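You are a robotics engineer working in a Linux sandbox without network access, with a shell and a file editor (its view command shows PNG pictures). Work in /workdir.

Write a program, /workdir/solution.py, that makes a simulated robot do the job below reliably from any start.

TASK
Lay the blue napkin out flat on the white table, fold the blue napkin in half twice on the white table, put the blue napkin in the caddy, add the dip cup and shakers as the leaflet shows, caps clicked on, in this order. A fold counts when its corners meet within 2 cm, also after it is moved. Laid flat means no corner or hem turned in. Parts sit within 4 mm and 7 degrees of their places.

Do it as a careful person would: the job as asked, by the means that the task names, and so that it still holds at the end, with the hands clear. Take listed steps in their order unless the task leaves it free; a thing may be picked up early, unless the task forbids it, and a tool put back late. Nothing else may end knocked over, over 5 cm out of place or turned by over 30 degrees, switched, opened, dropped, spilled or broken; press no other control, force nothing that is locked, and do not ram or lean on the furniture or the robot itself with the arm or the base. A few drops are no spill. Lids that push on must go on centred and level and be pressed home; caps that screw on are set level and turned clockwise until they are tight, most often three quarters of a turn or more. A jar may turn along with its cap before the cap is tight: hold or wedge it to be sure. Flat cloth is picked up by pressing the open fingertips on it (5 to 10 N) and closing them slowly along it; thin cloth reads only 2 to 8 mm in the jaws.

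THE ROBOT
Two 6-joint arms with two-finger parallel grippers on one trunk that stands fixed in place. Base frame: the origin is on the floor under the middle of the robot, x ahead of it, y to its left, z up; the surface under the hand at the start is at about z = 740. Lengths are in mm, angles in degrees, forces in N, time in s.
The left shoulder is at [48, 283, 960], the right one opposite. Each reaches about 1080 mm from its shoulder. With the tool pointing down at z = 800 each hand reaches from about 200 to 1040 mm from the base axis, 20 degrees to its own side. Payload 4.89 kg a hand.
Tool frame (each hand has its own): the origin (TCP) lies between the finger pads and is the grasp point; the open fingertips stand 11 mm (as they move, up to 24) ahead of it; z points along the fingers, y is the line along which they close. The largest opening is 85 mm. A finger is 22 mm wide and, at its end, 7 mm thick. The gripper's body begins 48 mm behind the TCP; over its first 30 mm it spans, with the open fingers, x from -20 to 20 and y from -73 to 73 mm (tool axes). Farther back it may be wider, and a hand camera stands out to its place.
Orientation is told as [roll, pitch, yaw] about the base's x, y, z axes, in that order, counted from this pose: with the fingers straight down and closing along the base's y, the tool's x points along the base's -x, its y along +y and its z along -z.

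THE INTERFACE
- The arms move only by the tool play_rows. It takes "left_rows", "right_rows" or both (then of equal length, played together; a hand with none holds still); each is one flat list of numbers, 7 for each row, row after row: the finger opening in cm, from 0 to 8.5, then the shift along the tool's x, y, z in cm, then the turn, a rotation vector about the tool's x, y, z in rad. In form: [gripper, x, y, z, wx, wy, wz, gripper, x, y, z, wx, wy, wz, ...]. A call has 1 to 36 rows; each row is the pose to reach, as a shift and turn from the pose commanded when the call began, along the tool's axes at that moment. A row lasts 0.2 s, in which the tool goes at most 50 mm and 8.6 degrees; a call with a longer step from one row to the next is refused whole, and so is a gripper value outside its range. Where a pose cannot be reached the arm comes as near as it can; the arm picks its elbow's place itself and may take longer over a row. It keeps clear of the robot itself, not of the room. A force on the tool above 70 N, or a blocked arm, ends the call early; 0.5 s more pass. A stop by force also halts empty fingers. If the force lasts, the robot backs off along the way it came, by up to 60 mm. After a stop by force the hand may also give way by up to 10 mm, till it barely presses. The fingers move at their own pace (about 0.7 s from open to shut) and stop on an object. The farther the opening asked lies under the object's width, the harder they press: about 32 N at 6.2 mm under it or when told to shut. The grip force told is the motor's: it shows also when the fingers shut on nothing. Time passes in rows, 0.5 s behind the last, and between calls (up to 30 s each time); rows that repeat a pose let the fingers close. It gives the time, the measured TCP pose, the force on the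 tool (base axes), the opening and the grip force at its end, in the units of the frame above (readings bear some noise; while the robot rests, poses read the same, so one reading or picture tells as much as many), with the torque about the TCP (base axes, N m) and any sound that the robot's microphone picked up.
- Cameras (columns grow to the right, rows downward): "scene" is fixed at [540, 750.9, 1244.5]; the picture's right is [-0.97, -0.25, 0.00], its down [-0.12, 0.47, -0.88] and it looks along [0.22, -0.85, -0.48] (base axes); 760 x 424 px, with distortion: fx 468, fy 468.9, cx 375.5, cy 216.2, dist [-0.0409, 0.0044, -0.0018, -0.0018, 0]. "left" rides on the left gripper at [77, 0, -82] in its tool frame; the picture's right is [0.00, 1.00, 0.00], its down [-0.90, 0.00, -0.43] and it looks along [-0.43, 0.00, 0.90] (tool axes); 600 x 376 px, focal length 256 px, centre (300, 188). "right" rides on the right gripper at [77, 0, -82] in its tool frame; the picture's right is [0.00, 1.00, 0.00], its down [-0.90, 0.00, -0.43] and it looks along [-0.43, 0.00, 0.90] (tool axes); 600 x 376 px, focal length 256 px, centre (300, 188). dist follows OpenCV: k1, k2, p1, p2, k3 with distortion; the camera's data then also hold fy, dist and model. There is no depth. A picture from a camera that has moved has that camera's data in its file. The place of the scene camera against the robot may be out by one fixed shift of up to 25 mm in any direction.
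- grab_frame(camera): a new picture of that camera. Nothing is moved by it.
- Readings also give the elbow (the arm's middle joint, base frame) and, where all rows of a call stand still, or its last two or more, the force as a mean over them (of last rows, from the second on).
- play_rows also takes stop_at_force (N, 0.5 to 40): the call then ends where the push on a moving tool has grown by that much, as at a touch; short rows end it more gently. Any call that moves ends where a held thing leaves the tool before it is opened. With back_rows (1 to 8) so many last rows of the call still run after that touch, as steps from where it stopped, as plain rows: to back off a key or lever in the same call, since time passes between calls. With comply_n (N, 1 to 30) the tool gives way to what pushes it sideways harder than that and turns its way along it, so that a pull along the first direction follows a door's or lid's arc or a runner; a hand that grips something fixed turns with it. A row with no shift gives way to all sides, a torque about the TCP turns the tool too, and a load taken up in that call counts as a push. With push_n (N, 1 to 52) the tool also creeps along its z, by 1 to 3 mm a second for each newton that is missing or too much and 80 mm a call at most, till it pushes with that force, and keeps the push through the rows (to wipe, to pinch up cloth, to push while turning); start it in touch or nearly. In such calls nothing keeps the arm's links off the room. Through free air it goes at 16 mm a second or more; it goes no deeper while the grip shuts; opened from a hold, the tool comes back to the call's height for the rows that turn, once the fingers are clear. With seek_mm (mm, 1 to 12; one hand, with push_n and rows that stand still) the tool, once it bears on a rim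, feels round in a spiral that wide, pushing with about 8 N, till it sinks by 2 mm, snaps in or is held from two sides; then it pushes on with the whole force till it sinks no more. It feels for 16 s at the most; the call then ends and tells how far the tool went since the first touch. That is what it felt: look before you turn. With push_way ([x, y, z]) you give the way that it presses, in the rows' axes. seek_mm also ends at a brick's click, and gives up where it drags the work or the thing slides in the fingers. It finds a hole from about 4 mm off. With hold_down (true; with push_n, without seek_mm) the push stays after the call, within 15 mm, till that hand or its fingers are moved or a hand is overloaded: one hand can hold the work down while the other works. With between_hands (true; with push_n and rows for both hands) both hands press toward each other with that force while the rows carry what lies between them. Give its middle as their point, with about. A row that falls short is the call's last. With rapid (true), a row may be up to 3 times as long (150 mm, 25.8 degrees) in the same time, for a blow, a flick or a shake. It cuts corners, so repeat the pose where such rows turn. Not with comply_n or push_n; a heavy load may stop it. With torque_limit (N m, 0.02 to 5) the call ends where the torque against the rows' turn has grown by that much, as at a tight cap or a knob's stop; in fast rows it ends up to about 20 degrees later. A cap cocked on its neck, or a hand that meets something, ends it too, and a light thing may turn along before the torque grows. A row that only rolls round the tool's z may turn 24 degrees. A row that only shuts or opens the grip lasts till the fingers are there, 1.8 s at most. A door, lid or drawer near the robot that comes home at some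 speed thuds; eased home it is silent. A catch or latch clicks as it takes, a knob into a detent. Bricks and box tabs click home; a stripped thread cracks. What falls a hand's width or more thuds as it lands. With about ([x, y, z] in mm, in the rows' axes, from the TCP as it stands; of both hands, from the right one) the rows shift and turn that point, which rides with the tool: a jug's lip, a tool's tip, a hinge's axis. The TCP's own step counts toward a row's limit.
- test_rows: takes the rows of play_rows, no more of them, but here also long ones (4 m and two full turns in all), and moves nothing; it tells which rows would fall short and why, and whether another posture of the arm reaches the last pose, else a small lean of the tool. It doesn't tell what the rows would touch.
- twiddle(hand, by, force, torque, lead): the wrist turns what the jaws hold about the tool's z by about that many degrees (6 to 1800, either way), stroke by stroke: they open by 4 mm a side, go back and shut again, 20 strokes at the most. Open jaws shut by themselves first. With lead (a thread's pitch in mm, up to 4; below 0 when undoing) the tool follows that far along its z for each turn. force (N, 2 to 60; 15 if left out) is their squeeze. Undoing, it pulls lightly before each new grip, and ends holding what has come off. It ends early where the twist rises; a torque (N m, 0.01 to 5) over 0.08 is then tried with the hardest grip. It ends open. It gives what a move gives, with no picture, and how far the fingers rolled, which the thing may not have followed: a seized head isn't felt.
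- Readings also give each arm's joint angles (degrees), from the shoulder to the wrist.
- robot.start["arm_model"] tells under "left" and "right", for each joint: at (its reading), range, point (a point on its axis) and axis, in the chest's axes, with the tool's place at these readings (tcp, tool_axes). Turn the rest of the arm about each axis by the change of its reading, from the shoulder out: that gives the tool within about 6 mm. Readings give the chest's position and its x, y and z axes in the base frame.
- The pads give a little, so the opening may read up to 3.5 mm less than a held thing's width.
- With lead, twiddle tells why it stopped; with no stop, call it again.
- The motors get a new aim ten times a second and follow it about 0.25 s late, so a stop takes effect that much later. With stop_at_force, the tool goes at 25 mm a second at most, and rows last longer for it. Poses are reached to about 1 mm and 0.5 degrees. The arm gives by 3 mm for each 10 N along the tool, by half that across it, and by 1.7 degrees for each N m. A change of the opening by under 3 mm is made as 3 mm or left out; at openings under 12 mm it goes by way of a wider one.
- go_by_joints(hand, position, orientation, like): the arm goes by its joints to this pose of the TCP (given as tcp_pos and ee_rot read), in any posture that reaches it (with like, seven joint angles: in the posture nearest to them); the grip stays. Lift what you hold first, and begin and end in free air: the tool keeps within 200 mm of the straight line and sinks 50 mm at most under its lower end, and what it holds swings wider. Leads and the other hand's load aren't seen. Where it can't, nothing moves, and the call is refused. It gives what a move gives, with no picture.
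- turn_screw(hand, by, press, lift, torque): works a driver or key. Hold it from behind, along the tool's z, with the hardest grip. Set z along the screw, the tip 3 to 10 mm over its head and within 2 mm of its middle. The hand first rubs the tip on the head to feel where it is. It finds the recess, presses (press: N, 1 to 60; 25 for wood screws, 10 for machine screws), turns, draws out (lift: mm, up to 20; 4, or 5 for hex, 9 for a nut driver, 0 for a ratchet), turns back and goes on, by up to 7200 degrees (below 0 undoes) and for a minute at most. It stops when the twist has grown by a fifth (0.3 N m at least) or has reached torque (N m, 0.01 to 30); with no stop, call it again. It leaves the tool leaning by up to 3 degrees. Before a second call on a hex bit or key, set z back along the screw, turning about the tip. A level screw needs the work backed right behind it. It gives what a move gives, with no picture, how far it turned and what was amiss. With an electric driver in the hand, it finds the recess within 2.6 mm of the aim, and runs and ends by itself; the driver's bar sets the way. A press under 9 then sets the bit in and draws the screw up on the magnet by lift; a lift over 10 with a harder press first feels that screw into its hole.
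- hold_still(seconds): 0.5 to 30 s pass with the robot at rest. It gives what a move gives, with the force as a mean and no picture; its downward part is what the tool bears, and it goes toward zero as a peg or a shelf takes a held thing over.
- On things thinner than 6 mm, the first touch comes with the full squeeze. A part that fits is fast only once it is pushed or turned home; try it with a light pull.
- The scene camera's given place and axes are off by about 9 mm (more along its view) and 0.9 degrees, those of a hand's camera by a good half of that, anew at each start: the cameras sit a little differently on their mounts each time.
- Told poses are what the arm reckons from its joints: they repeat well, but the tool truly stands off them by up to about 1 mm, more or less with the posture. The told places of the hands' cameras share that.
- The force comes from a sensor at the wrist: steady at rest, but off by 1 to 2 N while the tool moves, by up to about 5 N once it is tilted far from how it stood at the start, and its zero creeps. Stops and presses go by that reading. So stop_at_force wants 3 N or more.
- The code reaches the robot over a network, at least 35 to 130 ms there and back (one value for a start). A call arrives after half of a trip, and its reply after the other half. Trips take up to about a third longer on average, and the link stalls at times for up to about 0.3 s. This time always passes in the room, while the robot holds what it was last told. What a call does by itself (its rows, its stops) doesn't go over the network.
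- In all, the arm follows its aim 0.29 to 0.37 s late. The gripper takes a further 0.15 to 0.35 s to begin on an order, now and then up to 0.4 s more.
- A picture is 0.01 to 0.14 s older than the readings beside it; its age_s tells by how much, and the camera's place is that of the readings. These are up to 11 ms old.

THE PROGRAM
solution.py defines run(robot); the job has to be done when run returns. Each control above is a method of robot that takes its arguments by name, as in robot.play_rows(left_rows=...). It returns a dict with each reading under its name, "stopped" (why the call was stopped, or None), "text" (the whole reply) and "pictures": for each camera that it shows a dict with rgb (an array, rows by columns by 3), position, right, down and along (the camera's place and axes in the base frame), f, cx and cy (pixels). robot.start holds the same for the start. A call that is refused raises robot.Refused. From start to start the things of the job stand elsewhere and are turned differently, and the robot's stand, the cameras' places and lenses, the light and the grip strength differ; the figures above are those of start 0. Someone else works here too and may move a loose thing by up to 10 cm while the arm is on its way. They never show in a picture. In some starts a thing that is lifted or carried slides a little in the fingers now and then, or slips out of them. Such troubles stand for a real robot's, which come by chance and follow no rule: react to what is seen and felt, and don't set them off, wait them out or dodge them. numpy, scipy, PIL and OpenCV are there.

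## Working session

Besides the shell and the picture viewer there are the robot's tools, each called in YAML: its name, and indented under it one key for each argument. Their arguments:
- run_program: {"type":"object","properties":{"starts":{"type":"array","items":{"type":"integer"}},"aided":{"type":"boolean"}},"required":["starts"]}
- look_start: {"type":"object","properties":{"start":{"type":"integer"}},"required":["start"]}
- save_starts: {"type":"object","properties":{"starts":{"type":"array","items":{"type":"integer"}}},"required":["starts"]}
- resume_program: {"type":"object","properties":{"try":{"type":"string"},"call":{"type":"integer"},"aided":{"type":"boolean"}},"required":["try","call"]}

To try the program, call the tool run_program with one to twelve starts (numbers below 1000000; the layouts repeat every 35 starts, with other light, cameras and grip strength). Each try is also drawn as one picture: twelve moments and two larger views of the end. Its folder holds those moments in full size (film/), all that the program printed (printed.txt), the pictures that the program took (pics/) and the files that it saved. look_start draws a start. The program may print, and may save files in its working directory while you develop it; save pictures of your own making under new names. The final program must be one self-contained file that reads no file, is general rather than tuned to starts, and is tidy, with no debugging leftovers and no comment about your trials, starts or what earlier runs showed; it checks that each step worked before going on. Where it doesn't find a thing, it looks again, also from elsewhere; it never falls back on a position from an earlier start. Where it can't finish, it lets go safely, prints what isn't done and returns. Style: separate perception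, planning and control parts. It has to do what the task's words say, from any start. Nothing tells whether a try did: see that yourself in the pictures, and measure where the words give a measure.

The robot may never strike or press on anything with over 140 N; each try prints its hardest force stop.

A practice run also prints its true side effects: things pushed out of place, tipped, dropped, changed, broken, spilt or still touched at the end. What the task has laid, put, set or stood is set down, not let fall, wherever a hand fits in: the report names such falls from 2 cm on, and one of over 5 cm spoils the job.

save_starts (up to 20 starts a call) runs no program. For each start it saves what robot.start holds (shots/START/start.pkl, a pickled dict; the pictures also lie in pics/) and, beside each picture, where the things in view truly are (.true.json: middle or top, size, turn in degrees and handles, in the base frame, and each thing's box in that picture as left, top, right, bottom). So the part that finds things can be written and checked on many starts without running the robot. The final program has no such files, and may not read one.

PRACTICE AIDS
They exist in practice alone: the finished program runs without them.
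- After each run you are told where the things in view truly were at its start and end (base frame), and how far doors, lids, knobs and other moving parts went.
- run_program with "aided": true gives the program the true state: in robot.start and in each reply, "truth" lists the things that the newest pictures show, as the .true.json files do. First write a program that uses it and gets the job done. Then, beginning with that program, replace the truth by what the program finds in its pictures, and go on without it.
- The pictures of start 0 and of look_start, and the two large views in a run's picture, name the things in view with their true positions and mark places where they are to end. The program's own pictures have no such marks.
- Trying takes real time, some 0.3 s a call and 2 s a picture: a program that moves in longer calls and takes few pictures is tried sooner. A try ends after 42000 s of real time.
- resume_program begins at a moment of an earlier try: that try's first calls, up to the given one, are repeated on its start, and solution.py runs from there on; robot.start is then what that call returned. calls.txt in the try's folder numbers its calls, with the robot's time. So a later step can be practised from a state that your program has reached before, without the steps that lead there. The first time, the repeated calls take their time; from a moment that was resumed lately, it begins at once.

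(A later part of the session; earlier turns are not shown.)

```bash
cd /workdir; cat src/d_control.py
```

```text
# --------------------------------------------------------------------------------------
# Control
# --------------------------------------------------------------------------------------

def wavering(track):
    """Rows that stand quite still would each wait for the fingers, so they waver a little."""
    return [pose.but(xy=pose.xy + 0.02 * (row % 2)) for row, pose in enumerate(track)]


class Arms:
    """Moves the hands through poses given in the base frame."""

    def __init__(self, robot):
        self.robot = robot
        self.readings = dict(robot.start)
        self.opening = {hand: OPEN for hand in HANDS}
        self.snaps_heard = 0

    def pose(self, hand):
        position = vec(*self.readings[hand + "_tcp_pos"])
        rotation = Rotation.from_euler("xyz", self.readings[hand + "_ee_rot"], degrees=True)
        up = rotation.apply([0, 0, 1])
        tilt = unit(left_of(up[:2])) * np.degrees(np.arctan2(norm(up[:2]), up[2]))
        ahead = turn([*-tilt, 0]) @ rotation.apply([1, 0, 0])
        lowest = -180 - 30 * SIDE[hand]
        yaw = lowest + (bearing(ahead) - lowest) % 360
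        return Pose(position[:2], position[2], yaw, self.opening[hand], tilt)

    def width(self, hand):
        return self.readings[hand + "_grip_width"]

    def upward_force(self, hand):
        return self.readings[hand + "_wrist_force"][2]

    @staticmethod
    def rows(start, poses):
        axes, numbers = start.axes(), []
        for pose in poses:
            numbers += [np.clip(pose.opening, 0, OPEN) / 10,
                        *(pose.position() - start.position()) @ axes / 10,
                        *Rotation.from_matrix(axes.T @ pose.axes()).as_rotvec()]
        return [float(number) for number in numbers]

    def can_reach(self, poses):
        rows = {hand + "_rows": self.rows(self.pose(hand), [pose]) for hand, pose in poses.items()}
        try:
            return "every row is in reach" in self.robot.test_rows(**rows)["text"]
        except self.robot.Refused:
            return False

    def play(self, tracks, **options):
        """Play one pose per row and hand. Returns the last reply."""
        starts = {hand: self.pose(hand) for hand in tracks}
        for first in range(0, len(next(iter(tracks.values()))), 36):
            chunks = {hand: track[first:first + 36] for hand, track in tracks.items()}
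            rows = {hand + "_rows": self.rows(starts[hand], chunks[hand]) for hand in tracks}
            try:
                reply = self.robot.play_rows(**rows, **options)
            except self.robot.Refused as refusal:
                raise Setback(f"a move was refused ({refusal})")
            self.readings.update(reply)
            self.snaps_heard += "snap" in reply["text"]
            starts = {hand: chunk[-1] for hand, chunk in chunks.items()}
            self.opening.update({hand: pose.opening for hand, pose in starts.items()})
            if reply["stopped"]:
                break
        return reply

    def move(self, ways, step=45.0, **options):
        """Go through waypoints, the hands in step. Returns whether a touch ended the move."""
        tracks = {hand: [] for hand in ways}
        before = np.array([self.pose(hand).numbers() for hand in ways])
        for poses in zip(*ways.values()):
            after = np.array([made_reachable(h, p).numbers() for h, p in zip(ways, poses)])
            change = after - before
            turning = abs(change[:, 3]) + norm(change[:, 5:])
            count = int(max((norm(change[:, :3]) / step).max(), (turning / 8).max())) + 1
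            for numbers in np.linspace(before, after, count + 1)[1:]:
                for track, row in zip(tracks.values(), numbers):
                    track.append(Pose.from_numbers(row))
            before = after
        stopped = self.play(tracks, **options)["stopped"]
        if stopped and "as much as was asked" in stopped:
            return True
        if stopped:
            raise Setback(stopped)
        if any(norm(self.pose(h).position() - t[-1].position()) > 25 for h, t in tracks.items()):
            raise Setback("a hand fell short of its way")
        return False

    def go(self, hand, *way, **options):
        return self.move({hand: way}, **options)

    def go_exactly(self, hand, pose):
        for _ in range(3):
            if norm(self.pose(hand).position() - pose.position()) > 0.5:
                self.go(hand, pose)

    def travel(self, goals):
        """Go to the goals above everything that stands on the table."""
        ways = {}
        for hand, goal in goals.items():
            here = self.pose(hand)
            ways[hand] = [pose.but(z=max(pose.z, TRAVEL_Z)) for pose in (here, goal)] + [goal]
        self.move(ways)

    def lift(self, hands, by):
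        """Raise empty hands. Cloth that clings to them may stop the move once or twice."""
        goals = {hand: [self.pose(hand).raised(by)] for hand in hands}
        for _ in range(2):
            with suppress(Setback):
                return self.move(goals)
        return self.move(goals)

    def rest(self, *hands):
        goals = {h: REST[h] for h in hands or HANDS
                 if norm(self.pose(h).position() - REST[h].position()) > 20}
        if goals:
            self.travel(goals)

    def set_opening(self, hands, opening):
        self.play({hand: [self.pose(hand).but(opening=opening)] * 3 for hand in hands})

    def push(self, hand, force, **options):
        """Press along the fingers on the spot."""
        self.play({hand: [self.pose(hand)] * 6}, push_n=force, **options)


class Scene:
    """What is known of the table and the things on it, and the looks that keep it current."""

    def __init__(self, arms):
        self.arms = arms
        self.mounts = {hand: np.zeros(6) for hand in HANDS}
        self.caddy = self.table = self.napkin = None
        self.parts = []
        self.seated = []

    def look(self, hand, pose=None):
        if pose:
            self.arms.travel({hand: pose})
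        picture = self.arms.robot.grab_frame(camera=hand)["pictures"][hand]
        return View(hand, picture, self.mounts[hand])

    def search_caddy(self):
        self.arms.rest("left")
        for y in (-340, -220, -460, -80):
            view = self.look("right", viewing_pose(vec(690, y), 420, 5))
            caddy = find_caddy(view)
            fit = caddy and fit_caddy([view], caddy, self.mounts, ["right"])
            if fit:
                return fit[0], view
        raise GiveUp("the caddy was not found")

    def calibrate(self):
        """Find the caddy and the table's front, and each camera's true place on its hand."""
        for _ in range(3):
            caddy, first = self.search_caddy()
            middle = caddy.middle
            near = [first] + [self.look("right", viewing_pose(middle, *how))
                              for how in ((330, 8, 70), (290, 35, 0), (330, 8, -70), (360, 0, -125))]
            self.arms.rest("right")
            far = [self.look("left", Pose(middle + (dx, dy), z, yaw)) for dx, dy, z, yaw in
                   ((-220, 170, 980, -35), (-90, 220, 1000, -115), (-90, 190, 900, -70))]
            fit = fit_caddy(near + far, caddy, self.mounts, HANDS)
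            if fit:
                self.caddy, self.mounts = fit
                near_side = self.caddy.middle[0] - CADDY_HALF[0]
                front = find_table_edge(near, (near_side - 200, middle[1] - 250),
                                        (near_side - 22, middle[1] + 250), 0)
                if front:
                    self.table = Table(front, None, self.caddy.middle[1] + CADDY_HALF[1] + 250)
                    return
        raise GiveUp("the caddy and the table's edge could not be measured")

    def see_caddy(self):
        """Measure the caddy's place anew from close by. Returns the view."""
        for _ in range(3):
            view = self.look("right", viewing_pose(self.caddy.to_base((50, 0)), 270, 12))
            fit = fit_caddy([view], self.caddy, self.mounts)
            if fit and norm(fit[0].middle - self.caddy.middle) < 25:
                self.caddy = fit[0]
                return view
            self.caddy = self.search_caddy()[0]
        raise Setback("the caddy could not be measured")

    def napkin_area(self, y):
        return Area((self.table.front - 50, y - 420), (self.table.front + 540, y + 420))

    def see_napkin(self, z=TABLE_Z + 2):
        """Look at the napkin where it was last known, then along the whole table."""
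        table = self.table
        places = [self.napkin.middle[1]] if self.napkin else []
        places += [table.work_y, table.work_y + 300, self.caddy.middle[1]]
        while places:
            y = places.pop(0)
            hand = nearer_hand(vec(0, y))
            self.arms.rest(OTHER[hand])
            views = [self.look(hand, viewing_pose(vec(table.front + depth, y), 340, slant))
                     for depth, slant in ((100, 5), (290, 0))]
            self.napkin = find_napkin(views, self.napkin_area(y), z)
            if self.napkin and abs(self.napkin.middle[1] - y) > 130 and len(places) < 6:
                places = [self.napkin.middle[1]] + [y] * (len(places) + 1)
            elif self.napkin:
                self.arms.rest(hand)
                return self.napkin
        raise GiveUp("the napkin was not found on the table")

    def see_folded(self, middle, z):
        """Look straight down on each corner of the twice folded napkin."""
        hand = nearer_hand(middle - (0, 60))
        self.arms.rest(OTHER[hand])
        views = [self.look(hand, viewing_pose(middle + 100 * heading(angle), 290, 0))
                 for angle in (135, 225, 315, 45)]
        self.napkin = find_napkin(views, self.napkin_area(middle[1]), z)
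        return self.napkin or self.see_napkin()

    def scan(self, hand, ys, nudge):
        self.arms.rest(OTHER[hand])
        depths = (130, 240, 350)
        return [self.look(hand, Pose(vec(self.table.front + depth, y) + nudge, 915))
                for k, y in enumerate(ys) for depth in (depths[::-1] if k % 2 else depths)]

    def see_parts(self, everywhere=True):
        """Find the parts that aren't seated yet. Returns whether all of them were found."""
        table = self.table
        wanted = list(KINDS)
        for part in self.seated:
            wanted.remove(part.kind)
        sweeps = [("left", (150, 430), (0, 0)), ("left", (290, -10), (-45, 0))]
        if everywhere:
            sweeps += [("right", (-170, -480), (-45, 0)), ("left", (520, 220), (40, 0))]
        views = []
        for hand, asides, nudge in sweeps:
            views += self.scan(hand, table.work_y + vec(*asides), vec(*nudge))
            if table.left_end is None:
                table.left_end = find_table_edge(views, table.spot(20, 400), table.spot(450, 800), 1)
            ys = [view.position[1] for view in views]
            top = min(max(ys) + 250, table.left_end or np.inf)
            area = Area((table.front, min(ys) - 220), (table.front + 520, top))
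            bare = ~table.is_by_leaflet(area.cells)
            if self.napkin:
                bare &= self.napkin.distance(area.cells) > 0
            found = find_parts(views, area, bare, wanted)
            if len(found) == len(wanted) and table.left_end:
                break
        if table.left_end is None:
            raise GiveUp("the table's left end was not found")
        self.parts = self.seated + found
        return len(found) == len(wanted)


class PartHandling:
    """Picks up, carries, sets down and seats the cup, the shakers and the caps."""

    def __init__(self, arms, scene):
        self.arms, self.scene = arms, scene

    def holding_pose(self, part, xy, foot, yaw, opening=ON_PART):
        return Pose(xy, foot + GRIP_HEIGHT[part.kind], yaw, opening)

    def pick(self, hand, part, yaw):
        arms = self.arms
        arms.rest(OTHER[hand])
        for back in (0, 25):
            above = Pose(part.xy - back * heading(yaw), max(part.top + 62, 860), yaw)
            xy = pinpoint(self.scene.look(hand, above), part, 14)
            if xy is not None:
                break
        else:
            raise Setback(f"the {part.kind} is no longer where it was seen")
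        part.xy = xy
        grip = self.holding_pose(part, xy, part.foot, yaw, AROUND_PART)
        arms.go(hand, grip.but(z=max(part.top, TABLE_Z + 70) + FINGERTIP + 10))
        if arms.go(hand, grip, stop_at_force=8):
            raise Setback(f"the fingers met something beside the {part.kind}")
        arms.go_exactly(hand, grip)
        arms.set_opening([hand], ON_PART)
        self.check_hold(hand, part)

    def check_hold(self, hand, part):
        if not 36 < self.arms.width(hand) < 42.5:
            raise Setback(f"the {part.kind} is not in the fingers")

    def carry(self, hand, part, goal, yaw, foot):
        points, heights = plan_carry(self.scene, part, hand, goal, yaw)
        heights = np.append(heights[:-3], np.maximum(heights[-3:], foot))
        way = [self.holding_pose(part, xy, z, yaw) for xy, z in zip(points, heights)]
        above = self.holding_pose(part, goal, foot, yaw)
        self.arms.go(hand, *way, above, step=30)
        self.check_hold(hand, part)
        return above

    def let_go(self, hand):
        self.arms.set_opening([hand], AROUND_PART - 4)
        here = self.arms.pose(hand)
        self.arms.go(hand, here.but(z=max(here.z + 30, TRAVEL_Z)))

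    def shift(self, hand, part, plan_spot):
        """Stand the part elsewhere on the table."""
        yaw = plan_grip_yaw(self.scene, part)
        if yaw is None:
            raise Setback(f"there is no room to grip the {part.kind}")
        goal = plan_spot(self.scene, part, yaw)
        self.pick(hand, part, yaw)
        self.set_down(hand, part, goal, yaw)

    def set_down(self, hand, part, goal, yaw):
        above = self.carry(hand, part, goal, yaw, TABLE_Z + 13)
        self.arms.go(hand, above.raised(-15), stop_at_force=4)
        self.let_go(hand)
        part.xy, part.foot = goal, TABLE_Z

    def bring_near(self, part):
        """Stand the part in the table's middle, unless the right hand can take it where it is."""
        roomy = finger_room(self.scene, part, part.xy, SEATING_YAW) > 8
        if not (roomy and can_pick("right", part.xy)):
            self.shift("left" if can_pick("left", part.xy) else "right", part, plan_relay)

    def insert(self, part, xy, rim, seat):
        """Lower the part past the rim on to its seat, feeling for the way in if it catches."""
        arms = self.arms
        self.pick("right", part, SEATING_YAW)
        above = self.carry("right", part, xy, SEATING_YAW, rim + 9)
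        arms.go_exactly("right", above)

        def gap():
            return arms.pose("right").z - GRIP_HEIGHT[part.kind] - seat

        if arms.go("right", above.raised(seat - rim - 14), stop_at_force=4) and gap() > 3.5:
            arms.push("right", 10, seek_mm=5)
        part.xy = xy
        if not -4 < gap() < 0.6 * (rim - seat):
            arms.go("right", arms.pose("right").but(z=above.z))
            self.set_down("right", part, plan_relay(self.scene, part, SEATING_YAW), SEATING_YAW)
            raise Setback(f"the {part.kind} did not go in")
        self.let_go("right")
        part.foot = seat

    def see_at(self, kind, xy, foot):
        """The exact place of such a part, if it sits at this spot and height."""
        for back in (0, 30):
            above = Pose(xy - back * heading(SEATING_YAW), foot + HEIGHT[kind] + 70, SEATING_YAW)
            seen = pinpoint(self.scene.look("right", above), Part(kind, xy, foot), 8)
            if seen is not None and norm(seen - xy) < 4:
                return seen
        return None

    def press_cap(self, xy):
        """Press the cap home with the shut fingertips."""
        above = Pose(xy, CAP_FOOT + HEIGHT[CAP] + FINGERTIP + 14, SEATING_YAW, 0)
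        self.arms.go("right", *[above.raised(20)] * 4, above)
        self.arms.go("right", above.raised(-20), stop_at_force=5)
        self.arms.push("right", 52)
        self.arms.play({"right": [self.arms.pose("right").raised(up) for up in (20, 40, 60)]})

    def recover(self):
        """After a setback: set down what a hand still holds, and lift the hands clear."""
        for hand in HANDS:
            here = self.arms.pose(hand)
            if here.opening <= ON_PART < self.arms.width(hand) - 2:
                self.arms.go(hand, here.but(z=TABLE_Z + FINGERTIP), stop_at_force=4)
            if here.z < TRAVEL_Z - 5:
                self.let_go(hand)


class ClothHandling:
    """Pinches, spreads, folds and carries the napkin."""

    def __init__(self, arms, scene):
        self.arms, self.scene = arms, scene
        self.pinched_in_vain = []

    def holds(self, hand):
        return self.arms.opening[hand] == 0 and self.arms.width(hand) > 0.4

    def touch_down(self, poses, force):
        """Go to the poses, then sink until every hand presses on the cloth."""
        arms = self.arms
        arms.travel({hand: pose.raised(60) for hand, pose in poses.items()})
        arms.move({hand: [pose.raised(10), pose] for hand, pose in poses.items()})
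        for _ in range(10):
            arms.play({hand: wavering([arms.pose(hand)] * 5) for hand in poses}, push_n=force)
            if all(arms.upward_force(hand) > 0.75 * force for hand in poses):
                return
        raise Setback("the fingers did not come to rest on the cloth")

    def shut(self, hands, **options):
        """Shut the fingers slowly, and check that they hold cloth."""
        poses = {hand: self.arms.pose(hand) for hand in hands}
        shares = np.maximum(np.arange(8, -3, -1) / 9, 0)
        self.arms.play({hand: wavering([pose.but(opening=pose.opening * share) for share in shares])
                        for hand, pose in poses.items()}, **options)
        missed = [hand for hand in hands if not self.holds(hand)]
        if missed:
            self.pinched_in_vain += [poses[hand].xy for hand in missed]
            raise Setback(f"the {missed[0]} hand pinched no cloth")

    def pinch(self, poses, force=7):
        self.touch_down(poses, force)
        self.shut(poses, push_n=force)
        self.arms.move({hand: [self.arms.pose(hand).raised(12)] for hand in poses})

    def let_go(self, hands, opening=PINCH_WIDTH):
        self.arms.set_opening(hands, opening)
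        self.arms.lift(hands, 90)

    def follow(self, hand, way, yaw=0.0, **options):
        """Carry the cloth through (xy, z) points."""
        self.arms.go(hand, *[Pose(xy, z, yaw, 0) for xy, z in way], **options)

    def sweep(self, way, span, yaws, **options):
        """Carry the cloth, the hands `span` apart, through (middle, z, skew) points."""
        self.arms.move({hand: [Pose(xy + SIDE[hand] * span / 2 * heading(90 + skew), z,
                                    yaws[hand] + skew, 0, splay(hand, span)) for xy, z, skew in way]
                        for hand in HANDS}, **options)

    def span(self):
        return self.arms.pose("left").xy - self.arms.pose("right").xy

    def lift_and_square(self, clear, height, turn_with_cloth=True):
        """Lift straight to `clear`, then bring the hands side by side. Returns their yaws."""
        here = {hand: self.arms.pose(hand) for hand in HANDS}
        middle, span = (here["left"].xy + here["right"].xy) / 2, self.span()
        askew = bearing(span) - 90
        yaws = {hand: here[hand].yaw - askew if turn_with_cloth else 0.0 for hand in HANDS}
        goal = self.scene.table.spot(60)
        ways = {hand: [here[hand].but(z=clear)] for hand in HANDS}
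        for share, hand in itertools.product((0.25, 0.5, 0.75, 1), HANDS):
            xy = (middle + share * (goal - middle)
                  + SIDE[hand] * norm(span) / 2 * heading(90 + askew * (1 - share)))
            ways[hand].append(Pose(xy, clear + np.sqrt(share) * (height - clear),
                                   here[hand].yaw + share * (yaws[hand] - here[hand].yaw), 0,
                                   (1 - share) * here[hand].tilt + share * splay(hand, norm(span))))
        self.arms.move(ways, step=40)
        return yaws

    def draw_on_to_table(self, span, yaws, depth):
        """Let the cloth hang in front of the table, then draw it flat over the table's edge."""
        table = self.scene.table
        way = [(-64, 1070), (-64, 900), (-4, 810), (96, 790), (depth - 15, 775), (depth, 769)]
        self.sweep([(table.spot(x), z, 0) for x, z in way], span, yaws, step=38)
        self.let_go(HANDS, 26)

    def pull_taut(self, yaws, most):
        """Move the hands apart until the cloth between them pulls. Returns their distance."""
        left, right = (self.arms.pose(hand) for hand in HANDS)
        if norm(self.span()) < most - 6:
            self.sweep([((left.xy + right.xy) / 2, left.z, 0)], most, yaws, stop_at_force=3)
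        return norm(self.span())

    def lay_by_hem(self, pinches):
        self.pinch(pinches)
        yaws = self.lift_and_square(900, 1105)
        span = self.pull_taut(yaws, NAPKIN_SIDE - 2 * HEM_INSET)
        self.draw_on_to_table(span - 2, yaws, NAPKIN_MARGIN + NAPKIN_SIDE - 24)

    def wipe(self, ways):
        """Press lightly on the cloth with each hand, all along its way."""
        arms = self.arms
        self.touch_down({hand: way[0] for hand, way in ways.items()}, 4)
        arms.play({hand: wavering([pose.but(z=arms.pose(hand).z) for pose in way[1:] + way[-1:] * 3])
                   for hand, way in ways.items()}, push_n=4)
        arms.lift(ways, 60)

    def pinch_sharp_tip(self, hand):
        napkin = self.scene.napkin
        merit = 8 * napkin.sharpness() - napkin.outline @ vec(0.3, 0.2 * SIDE[hand])
        pinch = plan_tip_pinch(self.scene, hand, merit, self.pinched_in_vain[-2:])
        if pinch is None:
            return False
        self.pinch({hand: pinch})
        return True

    def heap_in_middle(self, hand):
        """Lift the held cloth off whatever it lies on and lower it in the middle of the table."""
        table, here = self.scene.table, self.arms.pose(hand)
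        middle = table.spot(170, -60)
        self.follow(hand, [(here.xy, max(here.z, 950)), ((here.xy + middle) / 2, 1180),
                           (middle, 1180), (middle, 950), (middle + (0, 60), 790)])
        self.let_go([hand])
        self.scene.napkin = None

    def pinch_top_layer(self, hand):
        pinch = plan_top_pinch(self.scene, hand, self.pinched_in_vain[-2:])
        if pinch:
            self.pinch({hand: pinch}, force=V["tray"])
        return pinch is not None

    def bring_to_middle(self, unfolding=False):
        """Heap the napkin in the table's middle. Held by its top layer, a folded one falls open."""
        first = nearer_hand(self.scene.napkin.middle - (0, self.scene.table.work_y - 100))
        grips = (self.pinch_sharp_tip, self.pinch_top_layer)
        for grip, hand in itertools.product(grips[::-1] if unfolding else grips, (first, OTHER[first])):
            if grip(hand):
                return self.heap_in_middle(hand)
        raise GiveUp("the napkin lies out of the hands' reach")

    def drag_out(self):
        """Let the napkin hang from the left hand, then drag it out. Returns where it is held."""
        scene, table = self.scene, self.scene.table
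        self.follow("left", [(scene.napkin.middle, 950), (table.spot(216, 100), 1205),
                             (table.spot(156, -200), 1205), (table.spot(156), 990),
                             (table.spot(156, 160), 820), (table.spot(156, 240), 785)])
        views = [scene.look("right", viewing_pose(table.spot(depth, -70), 330, slant))
                 for depth, slant in ((110, 5), (250, 12))]
        scene.napkin = find_napkin(views, scene.napkin_area(table.work_y))
        if not (scene.napkin and self.holds("left")):
            raise Setback("the napkin was lost while it was dragged out")
        return self.arms.pose("left").xy

    def pinch_best(self, hand, merit):
        pinch = plan_tip_pinch(self.scene, hand, merit)
        if pinch is None:
            raise Setback("no corner of the napkin can be got at")
        self.pinch({hand: pinch})

    def shake_out(self):
        """Drag the napkin out by a corner, take a side corner too, and lay it."""
        arms, scene = self.arms, self.scene
        if not self.pinch_sharp_tip("left"):
            return self.bring_to_middle()
        held = self.drag_out()
        reach = norm(scene.napkin.outline - held)
        if reach.max() < NAPKIN_SIDE - 15:
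            # So short a trail isn't held by a corner, but its end, which hung lowest, is one.
            self.let_go(["left"])
            arms.rest("right")
            self.pinch_best("left", reach + 4 * scene.napkin.sharpness())
            held = self.drag_out()
        self.pinch_best("right", side_corner_merit(scene.napkin, held))
        yaws = self.lift_and_square(900, 1090, turn_with_cloth=False)
        self.draw_on_to_table(self.pull_taut(yaws, 450) - 4, yaws, NAPKIN_SIDE - 15)

    def fold(self, depth, skew=0):
        """Lift the napkin by a crease's ends, so that it hangs doubled, and draw it on to the table."""
        yaws = self.lift_and_square(945, 945)
        way = [(-44, 945, 0), (-54, 850, 0), (-4, 810, 0), (76, 795, 0), (depth - 40, 780, 0.8), (depth, 772, 1)]
        self.sweep([(self.scene.table.spot(x), z, share * skew) for x, z, share in way],
                   norm(self.span()) + 1, yaws, step=35)
        self.let_go(HANDS, 32)

    def fold_first(self):
        self.pinch(plan_first_fold(self.scene.napkin))
        self.fold(235, V["skew"] * SIDE[crease_hand(self.scene.table)])

    def fold_second(self):
        self.pinch(plan_second_fold(self.scene.napkin, crease_hand(self.scene.table)), V["force"])
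        self.fold(200)

    def take_at_edge(self, grips):
        """Take by its faces the cloth that overhangs the table's edge."""
        arms = self.arms
        arms.travel({hand: grip.backed_off(30).raised(70) for hand, grip in grips.items()})
        arms.move({hand: [grip.backed_off(30)] for hand, grip in grips.items()})
        if arms.move({hand: [grip] for hand, grip in grips.items()}, stop_at_force=6):
            raise Setback("the fingers met something at the table's edge")
        self.shut(grips)

    def lay_in_tray(self):
        grips = plan_edge_grips(self.scene.napkin, self.scene.table)
        self.take_at_edge(grips)
        self.arms.move(plan_stowing(self.scene.caddy, grips), step=30)
        self.let_go(HANDS, 26)

    def recover(self):
        """After a setback: put down the cloth that is still held, and lift the hands clear."""
        arms = self.arms
        aloft = [hand for hand in HANDS if self.holds(hand) and arms.pose(hand).z > PINCH_Z + 25]
        for hand in HANDS:
            if hand not in aloft[:1] and arms.pose(hand).opening < OPEN:
                self.let_go([hand])
                arms.rest(hand)
        if aloft:
            self.heap_in_middle(aloft[0])
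        arms.rest()
```

```bash
cd /workdir; cat src/e_job.py; cat dev/wrap.py; cat dev/build.sh dev/res.sh dev/show.sh; cat dev/j10.py
```

```text
# --------------------------------------------------------------------------------------
# The job
# --------------------------------------------------------------------------------------

ROUNDS = 16


class Job:
    def __init__(self, robot):
        self.arms = Arms(robot)
        self.scene = Scene(self.arms)
        self.cloth = ClothHandling(self.arms, self.scene)
        self.parts = PartHandling(self.arms, self.scene)
        self.hem_lays = 0
        self.to_do = ["the napkin folded in the caddy"] + [f"the {kind} seated" for kind in WELLS]
        self.to_do += [f"the cap on the {kind}" for kind in (SALT, PEPPER)]

    def persist(self, step, handling, tries):
        """Repeat a step until it reports success, putting things down after each setback."""
        for _ in range(tries):
            try:
                if step():
                    return
            except Setback as setback:
                print(f"trying again: {setback}")
                self.make_safe(handling)
        raise GiveUp(f"{tries} tries were not enough for {self.to_do[0]}")

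    @staticmethod
    def make_safe(handling):
        for _ in range(3):
            try:
                return handling.recover()
            except Setback as setback:
                print(f"while letting go: {setback}")

    def clear_work_area(self):
        """Stand aside the parts that the napkin would sweep. True once a look finds none."""
        scene = self.scene
        scene.see_napkin()
        all_found = scene.see_parts(everywhere=False)
        moved = False
        while True:
            in_the_way = [part for part in scene.parts if scene.table.is_in_the_way(part)]
            free = [part for part in in_the_way if plan_grip_yaw(scene, part) is not None]
            if not free:
                break
            part = max(free, key=lambda p: p.xy[1])
            if not can_pick("left", part.xy):
                self.parts.shift("right", part, plan_relay)
            self.parts.shift("left", part, plan_parking)
            moved = True
        covering = scene.napkin.middle[1] > scene.table.work_y + 100
        if covering and (in_the_way or not all_found) and not moved:
            self.persist(self.uncover_parts, self.cloth, 4)
            return False
        return not moved

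    def uncover_parts(self):
        self.scene.see_napkin()
        self.cloth.bring_to_middle()
        return True

    def smooth_hems(self):
        """Stroke out the hems of an open napkin where they curl. True if it then lies flat."""
        scene, strokes, covers = self.scene, Counter(), []
        while scene.napkin.is_open():
            covers.append(scene.napkin.cover)
            marks = scene.napkin.hem_marks()
            wipes = plan_smoothing(scene, marks, strokes)
            gaining = len(covers) <= 4 or max(covers[-4:]) > max(covers[:-4]) + 0.004
            dragged_off = abs(scene.napkin.middle[1] - scene.table.work_y) > 65
            if not (wipes and gaining) or dragged_off:
                return max(mark.short for mark in marks) < 9 and covers[-1] > 0.965
            self.cloth.wipe(wipes)
            scene.see_napkin()
        return False

    def lay_flat(self):
        """One round of spreading. True if the napkin lies flat and ready for folding."""
        scene = self.scene
        if scene.see_napkin().ahead[0] > 0.95 and self.smooth_hems():
            pinches = plan_first_fold(scene.napkin)
            if all(can_pinch(scene, hand, pose) for hand, pose in pinches.items()):
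                return True
        for pinches in plan_hem_pinches(scene)[:6] if self.hem_lays < 4 else ():
            if self.arms.can_reach(pinches):
                self.hem_lays += 1
                self.cloth.lay_by_hem(pinches)
                return False
        self.hem_lays = 0
        self.cloth.shake_out()
        return False

    def fold_and_stow(self):
        scene, cloth, half = self.scene, self.cloth, NAPKIN_SIDE / 2
        self.persist(self.lay_flat, cloth, ROUNDS)
        crease_side = cloth.fold_first()
        if not scene.see_napkin().fills_rectangle(NAPKIN_SIDE, half, 14):
            raise Setback("the first fold's corners do not meet")
        cloth.fold_second(crease_side)
        if not scene.see_napkin(TABLE_Z + 6).fills_rectangle(half, half, 16):
            raise Setback("the second fold's corners do not meet")
        self.arms.rest("left")
        scene.see_caddy()
        cloth.lay_in_tray(crease_side)
        scene.napkin = None
        napkin = find_napkin([scene.look("right", viewing_pose(scene.caddy.to_base(TRAY_MIDDLE), 330, 5))],
                             scene.napkin_area(scene.caddy.middle[1]), TRAY_FLOOR + 6)
        if not napkin or abs(scene.caddy.to_local(napkin.outline) - TRAY_MIDDLE).max() > TRAY_HALF + 2:
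            raise Setback("the napkin is not inside the tray")
        if not napkin.fills_rectangle(half, half, 18):
            raise Setback("the folds have come apart")
        return True

    def loose_part(self, kind):
        """A part of this kind that stands on the table with room to grip it."""
        scene = self.scene
        for look_again in (False, True):
            if look_again:
                scene.see_parts()
            loose = [part for part in scene.parts if part.kind == kind and part not in scene.seated]
            if loose:
                part = min(loose, key=lambda p: (plan_grip_yaw(scene, p) is None, p.xy[1]))
                return part
        raise Setback(f"the {kind} was not found")

    def place(self, kind, well, rim, seat):
        """Set a part of this kind on its seat in or over the well, and see that it sits there."""
        scene = self.scene
        part = self.loose_part(kind)
        try:
            self.parts.bring_near(part)
            scene.see_caddy()
            self.parts.insert(part, scene.caddy.to_base(well), rim, seat)
            scene.see_caddy()
            part.xy = self.parts.see_at(kind, scene.caddy.to_base(well), seat)
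            if part.xy is None:
                raise Setback(f"the {kind} is not seen in its place")
        except Setback:
            scene.parts = [p for p in scene.parts if p.kind != kind or p in scene.seated]
            raise
        scene.seated.append(part)
        return True

    def click_on(self, well, snaps_before):
        """Press the cap over this well home, unless it has snapped already."""
        if self.arms.snaps_heard == snaps_before:
            self.scene.see_caddy()
            cap = self.parts.see_at(CAP, self.scene.caddy.to_base(well), CAP_FOOT)
            if cap is None:
                raise Setback("the cap is not seen on its shaker")
            self.parts.press_cap(cap)
        return self.arms.snaps_heard > snaps_before

    def finish(self, step, handling, tries):
        self.persist(step, handling, tries)
        print("done:", self.to_do.pop(0))

    def carry_out(self):
        self.arms.rest()
        self.scene.calibrate()
        self.persist(self.clear_work_area, self.parts, 8)
        self.finish(self.fold_and_stow, self.cloth, 5)
        self.scene.see_parts()
        for kind, well in WELLS.items():
            self.finish(lambda: self.place(kind, well, CADDY_TOP, WELL_FLOOR), self.parts, 5)
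        for kind in (SALT, PEPPER):
            snaps, neck = self.arms.snaps_heard, WELL_FLOOR + HEIGHT[kind]
            self.persist(lambda: self.place(CAP, WELLS[kind], neck, CAP_FOOT), self.parts, 5)
            self.finish(lambda: self.click_on(WELLS[kind], snaps), self.parts, 3)
        self.arms.rest()


def run(robot):
    job = Job(robot)
    try:
        job.carry_out()
    except (GiveUp, Setback) as reason:
        job.make_safe(job.parts)
        job.make_safe(job.cloth)
        print(f"stopped: {reason}. Not done: {', '.join(job.to_do) or 'withdrawing the hands'}")


# ---- dev logging
import time as _t, traceback as _tb, builtins as _b, os as _os
_T0=_t.time(); _S={'clock':0,'n':0,'truth':{}, 'pic':0}
_f=open('log.txt','a')
np.set_printoptions(precision=1,suppress=True,linewidth=250)
def log(*a):
    _b.print('[%d c%d %ds]'%(_S['clock'],_S['n'],_t.time()-_T0),*a,file=_f); _f.flush()
def print(*a):
    _b.print(*a); log('>>',*a)
def _nt():
    t=_S['truth'].get('blue napkin')
    if not t: return ''
    K=np.array(t[0]['own_corners']); D=norm(K[:,None]-K[None])
    return 'TRUE open %.2f top %d K %s near %s max %.0f'%(t[0]['lies_open'],t[0]['top_z'],K.astype(int).tolist(),np.sort(D,1)[:,1].round().astype(int).tolist(),D.max())
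class _R:
    def __init__(s,r): s.r=r; s.start=r.start; s.Refused=r.Refused
    def __getattr__(s,k):
        f=getattr(s.r,k)
        def g(**kw):
            rep=f(**kw); _S['n']+=1; _S['clock']=rep.get('clock',_S['clock']) or _S['clock']
            T={}
            for t in rep.get('truth') or []:
                if 'centre' in t: T.setdefault(t['name'],[]).append(t)
            _S['truth'].update(T)
            if k=='grab_frame': _S['pic']+=1
            for l in rep['text'].split('\n'):
                if not l.startswith(('left_','right_','chest','clock','left joints','right joints','truth','every row')) and 'hardest press' not in l and 'stops so far' not in l and k!='grab_frame' and 'as much as was asked' not in l and l.strip(): log('   note:',k,l[:200])
            return rep
        return g
def _trace(cls,name,after=None):
    f=getattr(cls,name)
    def g(self,*a,**k):
        r=f(self,*a,**k)
        log(name,*(after(self,r,*a,**k) if after else ()))
        return r
    setattr(cls,name,g)
def _err(kind,xy):
    T=_S['truth'].get(kind)
    if not T or xy is None: return ''
    t=min(T,key=lambda t:norm(np.array(t['centre'][:2])-xy)); return 'err%s z%d tilt%s'%(xy-t['centre'][:2],t['centre'][2],t['tilt'])
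_fn=find_napkin
def find_napkin(views,area,*a):
    n=_fn(views,area,*a)
    if n is not None:
        log('napkin',n.middle,'size',n.size,'ang %.0f'%np.degrees(np.arcsin(n.ahead[1])),'sides',n.sides(),'cover %.3f'%(n.cover),_nt())
        P,W=map(np.array,zip(*(v.from_above(area,*(a or (742,))) for v in views)))
        im=np.take_along_axis(P,W.argmax(0)[None,:,:,None],0)[0].clip(0,255).astype(np.uint8)[:,:,::-1].copy()
        for p in (n.outline[::6]-area.low).astype(int): im[p[0],p[1]]=(0,255,255)
        c=int(np.clip(n.middle[1]-area.low[1]-260,0,im.shape[1]-520))
        cv2.imwrite('nap_%03d.jpg'%_S['n'],im[:460,c:c+520][::-1,::-1])
    return n
_pp=pinpoint
def pinpoint(view,part,within):
    r=_pp(view,part,within); log('pinpoint',part.kind,r,_err(part.kind,r)); return r
_trace(Scene,'calibrate',lambda s,r:(s.caddy,s.table,s.mounts))
_trace(Scene,'see_caddy',lambda s,r:(s.caddy.middle,round(s.caddy.angle,2)))
_trace(Scene,'see_parts',lambda s,r,**k:(r,s.table.left_end,[(p.kind[:3],*p.xy.astype(int).tolist()) for p in s.parts]))
_trace(ClothHandling,'pinch',lambda s,r,p,*a,**k:[(h,s.arms.pose(h).xy,round(q.yaw),s.arms.width(h)) for h,q in p.items()])
for _n in('lay_by_hem','shake_out','fold','lay_in_tray','heap_in_middle','recover'): _trace(ClothHandling,_n)
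_trace(ClothHandling,'wipe',lambda s,r,w:[(h,a[0].xy,a[-1].xy,round(a[0].yaw)) for h,a in w.items()])
_trace(ClothHandling,'shut',lambda s,r,hs,**k:[(h,s.arms.width(h)) for h in hs])
_hm=Napkin.hem_marks
def _hm2(s):
    M=_hm(s); g=np.array([m.short for m in M]).round().astype(int); log('   marks far',g[:6],'near',g[6:12],'left',g[12:16],'right',g[16:20],'corners',g[20:]); return M
Napkin.hem_marks=_hm2
_trace(ClothHandling,'pull_taut',lambda s,r,*a:(round(r),))
_trace(PartHandling,'set_down',lambda s,r,h,p,g,y:(h,p.kind,g,y,_err(p.kind,g)))
_trace(PartHandling,'insert',lambda s,r,p,xy,*a:(p.kind,_err(p.kind,xy)))
_trace(PartHandling,'press_cap',lambda s,r,xy:(s.arms.snaps_heard,_err(CAP,xy)))
_run=run
def run(robot):
    _S['key']=int(round(robot.start['left_tcp_pos'][0]*10))
    if 'variant' in globals(): variant(_S['key'])
    try: (globals().get('custom') or _run)(_R(robot))
    except Exception:
        log(_tb.format_exc()); _b.print('EXC')
    log('END',_nt())
#!/bin/bash
# usage: build.sh [final | extra dev files]
cd /workdir
if [ "$1" == final ]; then cat src/[a-e]_*.py > solution.py; else cat src/[a-e]_*.py dev/wrap.py "$@" > solution.py; fi
python3 -c "import ast;ast.parse(open('solution.py').read())"; wc -l solution.py
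#!/bin/bash
# usage: res.sh run_folder experiment.py : builds a solution that resumes with that run's calibration
cd /workdir
python3 - "$1" > /tmp/state.py <<'P'
import sys,re
L=open('runs/'+sys.argv[1]+'/log.txt').read().split('\n')
l=[l for l in L if 'calibrate' in l][0].split('calibrate ')[1].replace('np.float64','').replace('array','np.array')
c,rest=l.split(' Table('); t,m=rest.split(' {',1)
le=[l for l in L if 'see_parts' in l][0].split()[5]
print('''
def resumed(robot):
    job=Job(robot); s=job.scene; s.caddy=%s; s.table=Table(%s; s.mounts={%s; s.table.left_end=%s
    for h in HANDS:
        w=robot.start[h+'_grip_width']; job.arms.opening[h]=min(w,OPEN) if robot.start[h+'_finger_force']<5 else (0 if w<20 else ON_PART)
    return job
'''%(c,t,m,le))
P
dev/build.sh /tmp/state.py "${@:2}"
#!/bin/bash
cd /workdir; r=$(ls -d runs/0* | tail -1); cut -c1-220 $r/log.txt | sed 's/sides.*cover/cover/; s/array//g; s/TRUE open//'; python3 dev/mont.py dev/a.jpg ${1:-4} ${2:-0.62} $r/x_*.jpg
def _K(): return np.array(_S['truth']['blue napkin'][0]['own_corners']).astype(int)
def shot(job,name,c):
    p=job.arms.robot.grab_frame(camera=c)['pictures'][c]['rgb'][:,:,::-1]
    cv2.imwrite('x_%s.jpg'%name,cv2.resize(p,(600,376)))
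    log(name,[job.arms.width(h) for h in HANDS],_K().tolist())
def top(name):
    f=sorted(x for x in _os.listdir('.') if x.startswith('nap_'))[-1]; cv2.imwrite('x_%s.jpg'%name,cv2.resize(cv2.copyMakeBorder(cv2.imread(f),0,0,107,107,0),(600,376)))
def custom(robot):
    job=resumed(robot); s=job.scene; c=job.cloth; arms=job.arms; V.update(PAR)
    if PAR.get('F2'):
        s.see_napkin(744); c.fold_second(); s.see_folded(s.table.spot(140),746); top('a')
        c.wipe({'right':plan_turn_about(s.napkin,s.table)})
    s.see_napkin(746); top('b')
    grips=plan_edge_grips(s.napkin,s.table); c.take_at_edge(grips); shot(job,'c','left')
    W=plan_stowing(s.caddy,grips); log([np.array(p.tilt).round().tolist() for p in W['left']])
    for k,(i,j,cam) in enumerate(((0,3,'scene'),(3,6,'scene'),(6,9,'left'))):
        arms.move({h:w[i:j] for h,w in W.items()},step=30); shot(job,'d%d'%k,cam)
    shot(job,'e','right'); c.let_go(HANDS,26)
    s.see_folded(s.caddy.to_base(TRAY_MIDDLE),TRAY_FLOOR+6); top('f')
```

```bash
cd /workdir; diff dev/src_051/c_planning.py dev/src_057/c_planning.py | grep '^<' | cut -c3- ; echo ------; diff dev/src_051/d_control.py dev/src_057/d_control.py | grep '^<' | cut -c3-; echo -----; diff dev/src_051/b_perception.py dev/src_057/b_perception.py | grep '^<' | cut -c3-
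```

```text
PINCH_WIDTH = 40.0
V = dict(lean=20, apex=0.8, delta=3, inset=13, release=26, over=26, h=6)
def plan_slide(napkin, presses, stages):
    """Ways for pressed hands that move the napkin as one piece through (middle, angle) stages.
    Each press is a spot and a yaw in the napkin's own frame.
    frames = [Pose(napkin.middle, PINCH_Z - 4, bearing(napkin.ahead))]
    for middle, angle in stages:
        count = max(norm(middle - frames[-1].xy) / 10, abs(angle - frames[-1].yaw) / 4, 6)
        frames += steps(frames[-1], frames[-1].but(xy=middle, yaw=angle), int(count))[1:]
    return {hand: [frame.but(xy=frame.xy + x * heading(frame.yaw) + y * heading(frame.yaw + 90),
                             yaw=frame.yaw + yaw, opening=80) for frame in frames]
            for hand, (x, y, yaw) in presses.items()}


def plan_first_overhang(napkin, table):
    """Pull the open napkin's near hem over the table's edge."""
    length = napkin.size[0]
    presses = {hand: (50 - length / 2, 110 * SIDE[hand], 0) for hand in HANDS}
    y = np.clip(0, table.work_y - 45, table.work_y + 45)
    return plan_slide(napkin, presses, [(vec(table.front + length / 2 - V["over"], y), 0)])


def plan_second_overhang(napkin, table):
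    """Turn the once folded napkin lengthways, with one end over the table's edge."""
    presses = {hand: (0, 105 * SIDE[hand], -90 * SIDE[hand]) for hand in HANDS}
    middle = vec(table.front + napkin.size[1] / 2 - V["over"], np.clip(0, table.work_y - 45, table.work_y + 45))
    return plan_slide(napkin, presses, [(middle, 0), (middle, -90)])


def plan_corner_overhang(napkin, table):
    """Turn the twice folded napkin till its loose corners, at the far right, overhang the edge."""
    middle, tip = table.spot(135), norm(napkin.size) / 2
    return plan_slide(napkin, {"right": (0, 0, 45)}, [(middle, 0), (middle, -135), (table.spot(tip - V["overT"]), -135)])


def edge_grip(table, y, yaw, lean=0.0):
    """A slanted hand at the table's edge, with one finger over and one under what overhangs it."""
    return Pose(vec(table.front - 4, y), TABLE_Z + 3, yaw, 50, (lean, -EDGE_SLANT)).backed_off(SHUT_TIP)


def plan_fold(napkin, table):
    """For each hand, the grip on a near corner and the way that lays it on the far corner."""
    near_right, far_right, far_left, near_left = napkin.square_corners()
    aside = (far_left + far_right - near_left - near_right)[1] / 2
    plans = {}
    for hand, near, far in zip(HANDS, (near_left, near_right), (far_left, far_right)):
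        start = vec(table.front - 4, near[1] - V["inset"] * SIDE[hand])
        goal = vec(far[0] - (start[0] - near[0]) - V["delta"], start[1] + aside)
        grip = edge_grip(table, start[1], -90 * SIDE[hand], -5 * SIDE[hand])
        apex = V["apex"] * (goal - start)[0] / 2
        arc = ((0.1, 0.3 * apex, -EDGE_SLANT), (0.3, 0.75 * apex, -30), (0.5, apex, -10), (0.7, 0.7 * apex, V["lean"] / 2),
               (0.9, 0.25 * apex + 5, V["lean"]), (1, V["h"], V["lean"]))
        plans[hand] = grip, [Pose(start + share * (goal - start), TABLE_Z + 3 + up, grip.yaw, 0,
                                  (grip.tilt[0], slant)).backed_off(SHUT_TIP) for share, up, slant in arc]
    return plans
------
        self.arms.move({hand: [self.arms.pose(hand).raised(90)] for hand in hands})
        """Carry the cloth, the hands `span` apart, through (middle, z, skew, lean) points."""
                                    yaws[hand] + skew, 0, (0.0, lean)) for xy, z, skew, lean in way]
                                   (1 - share) * here[hand].tilt))
        self.sweep([(table.spot(x), z, 0, 0) for x, z in way], span, yaws, step=38)
            self.sweep([((left.xy + right.xy) / 2, left.z, 0, 0)], most, yaws, stop_at_force=3)
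        arms.move({hand: [arms.pose(hand).raised(60)] for hand in ways})
            self.pinch({hand: pinch}, force=5)
    def fold(self):
        """Lay the overhanging near corners on the far ones."""
        arms, plans = self.arms, plan_fold(self.scene.napkin, self.scene.table)
        self.take_at_edge({hand: grip for hand, (grip, _) in plans.items()})
        arms.move({hand: way for hand, (_, way) in plans.items()}, step=20)
        arms.set_opening(HANDS, V["release"])
        arms.move({hand: [arms.pose(hand).backed_off(40), arms.pose(hand).backed_off(40).raised(50)] for hand in HANDS})
-----
    def square_corners(self):
        """Where the edges meet, whether or not the very corners are rounded or lifted."""
        corners = []
        for rough in self.corners():
            ways = [way * np.sign((rough - self.middle) @ way) for way in (self.ahead, self.left)]
            corners.append(rough + sum(way * ((self.edge_point(rough - 22 * across, way) - rough) @ way)
                                       for way, across in (ways, ways[::-1])))
        return np.array(corners)
```

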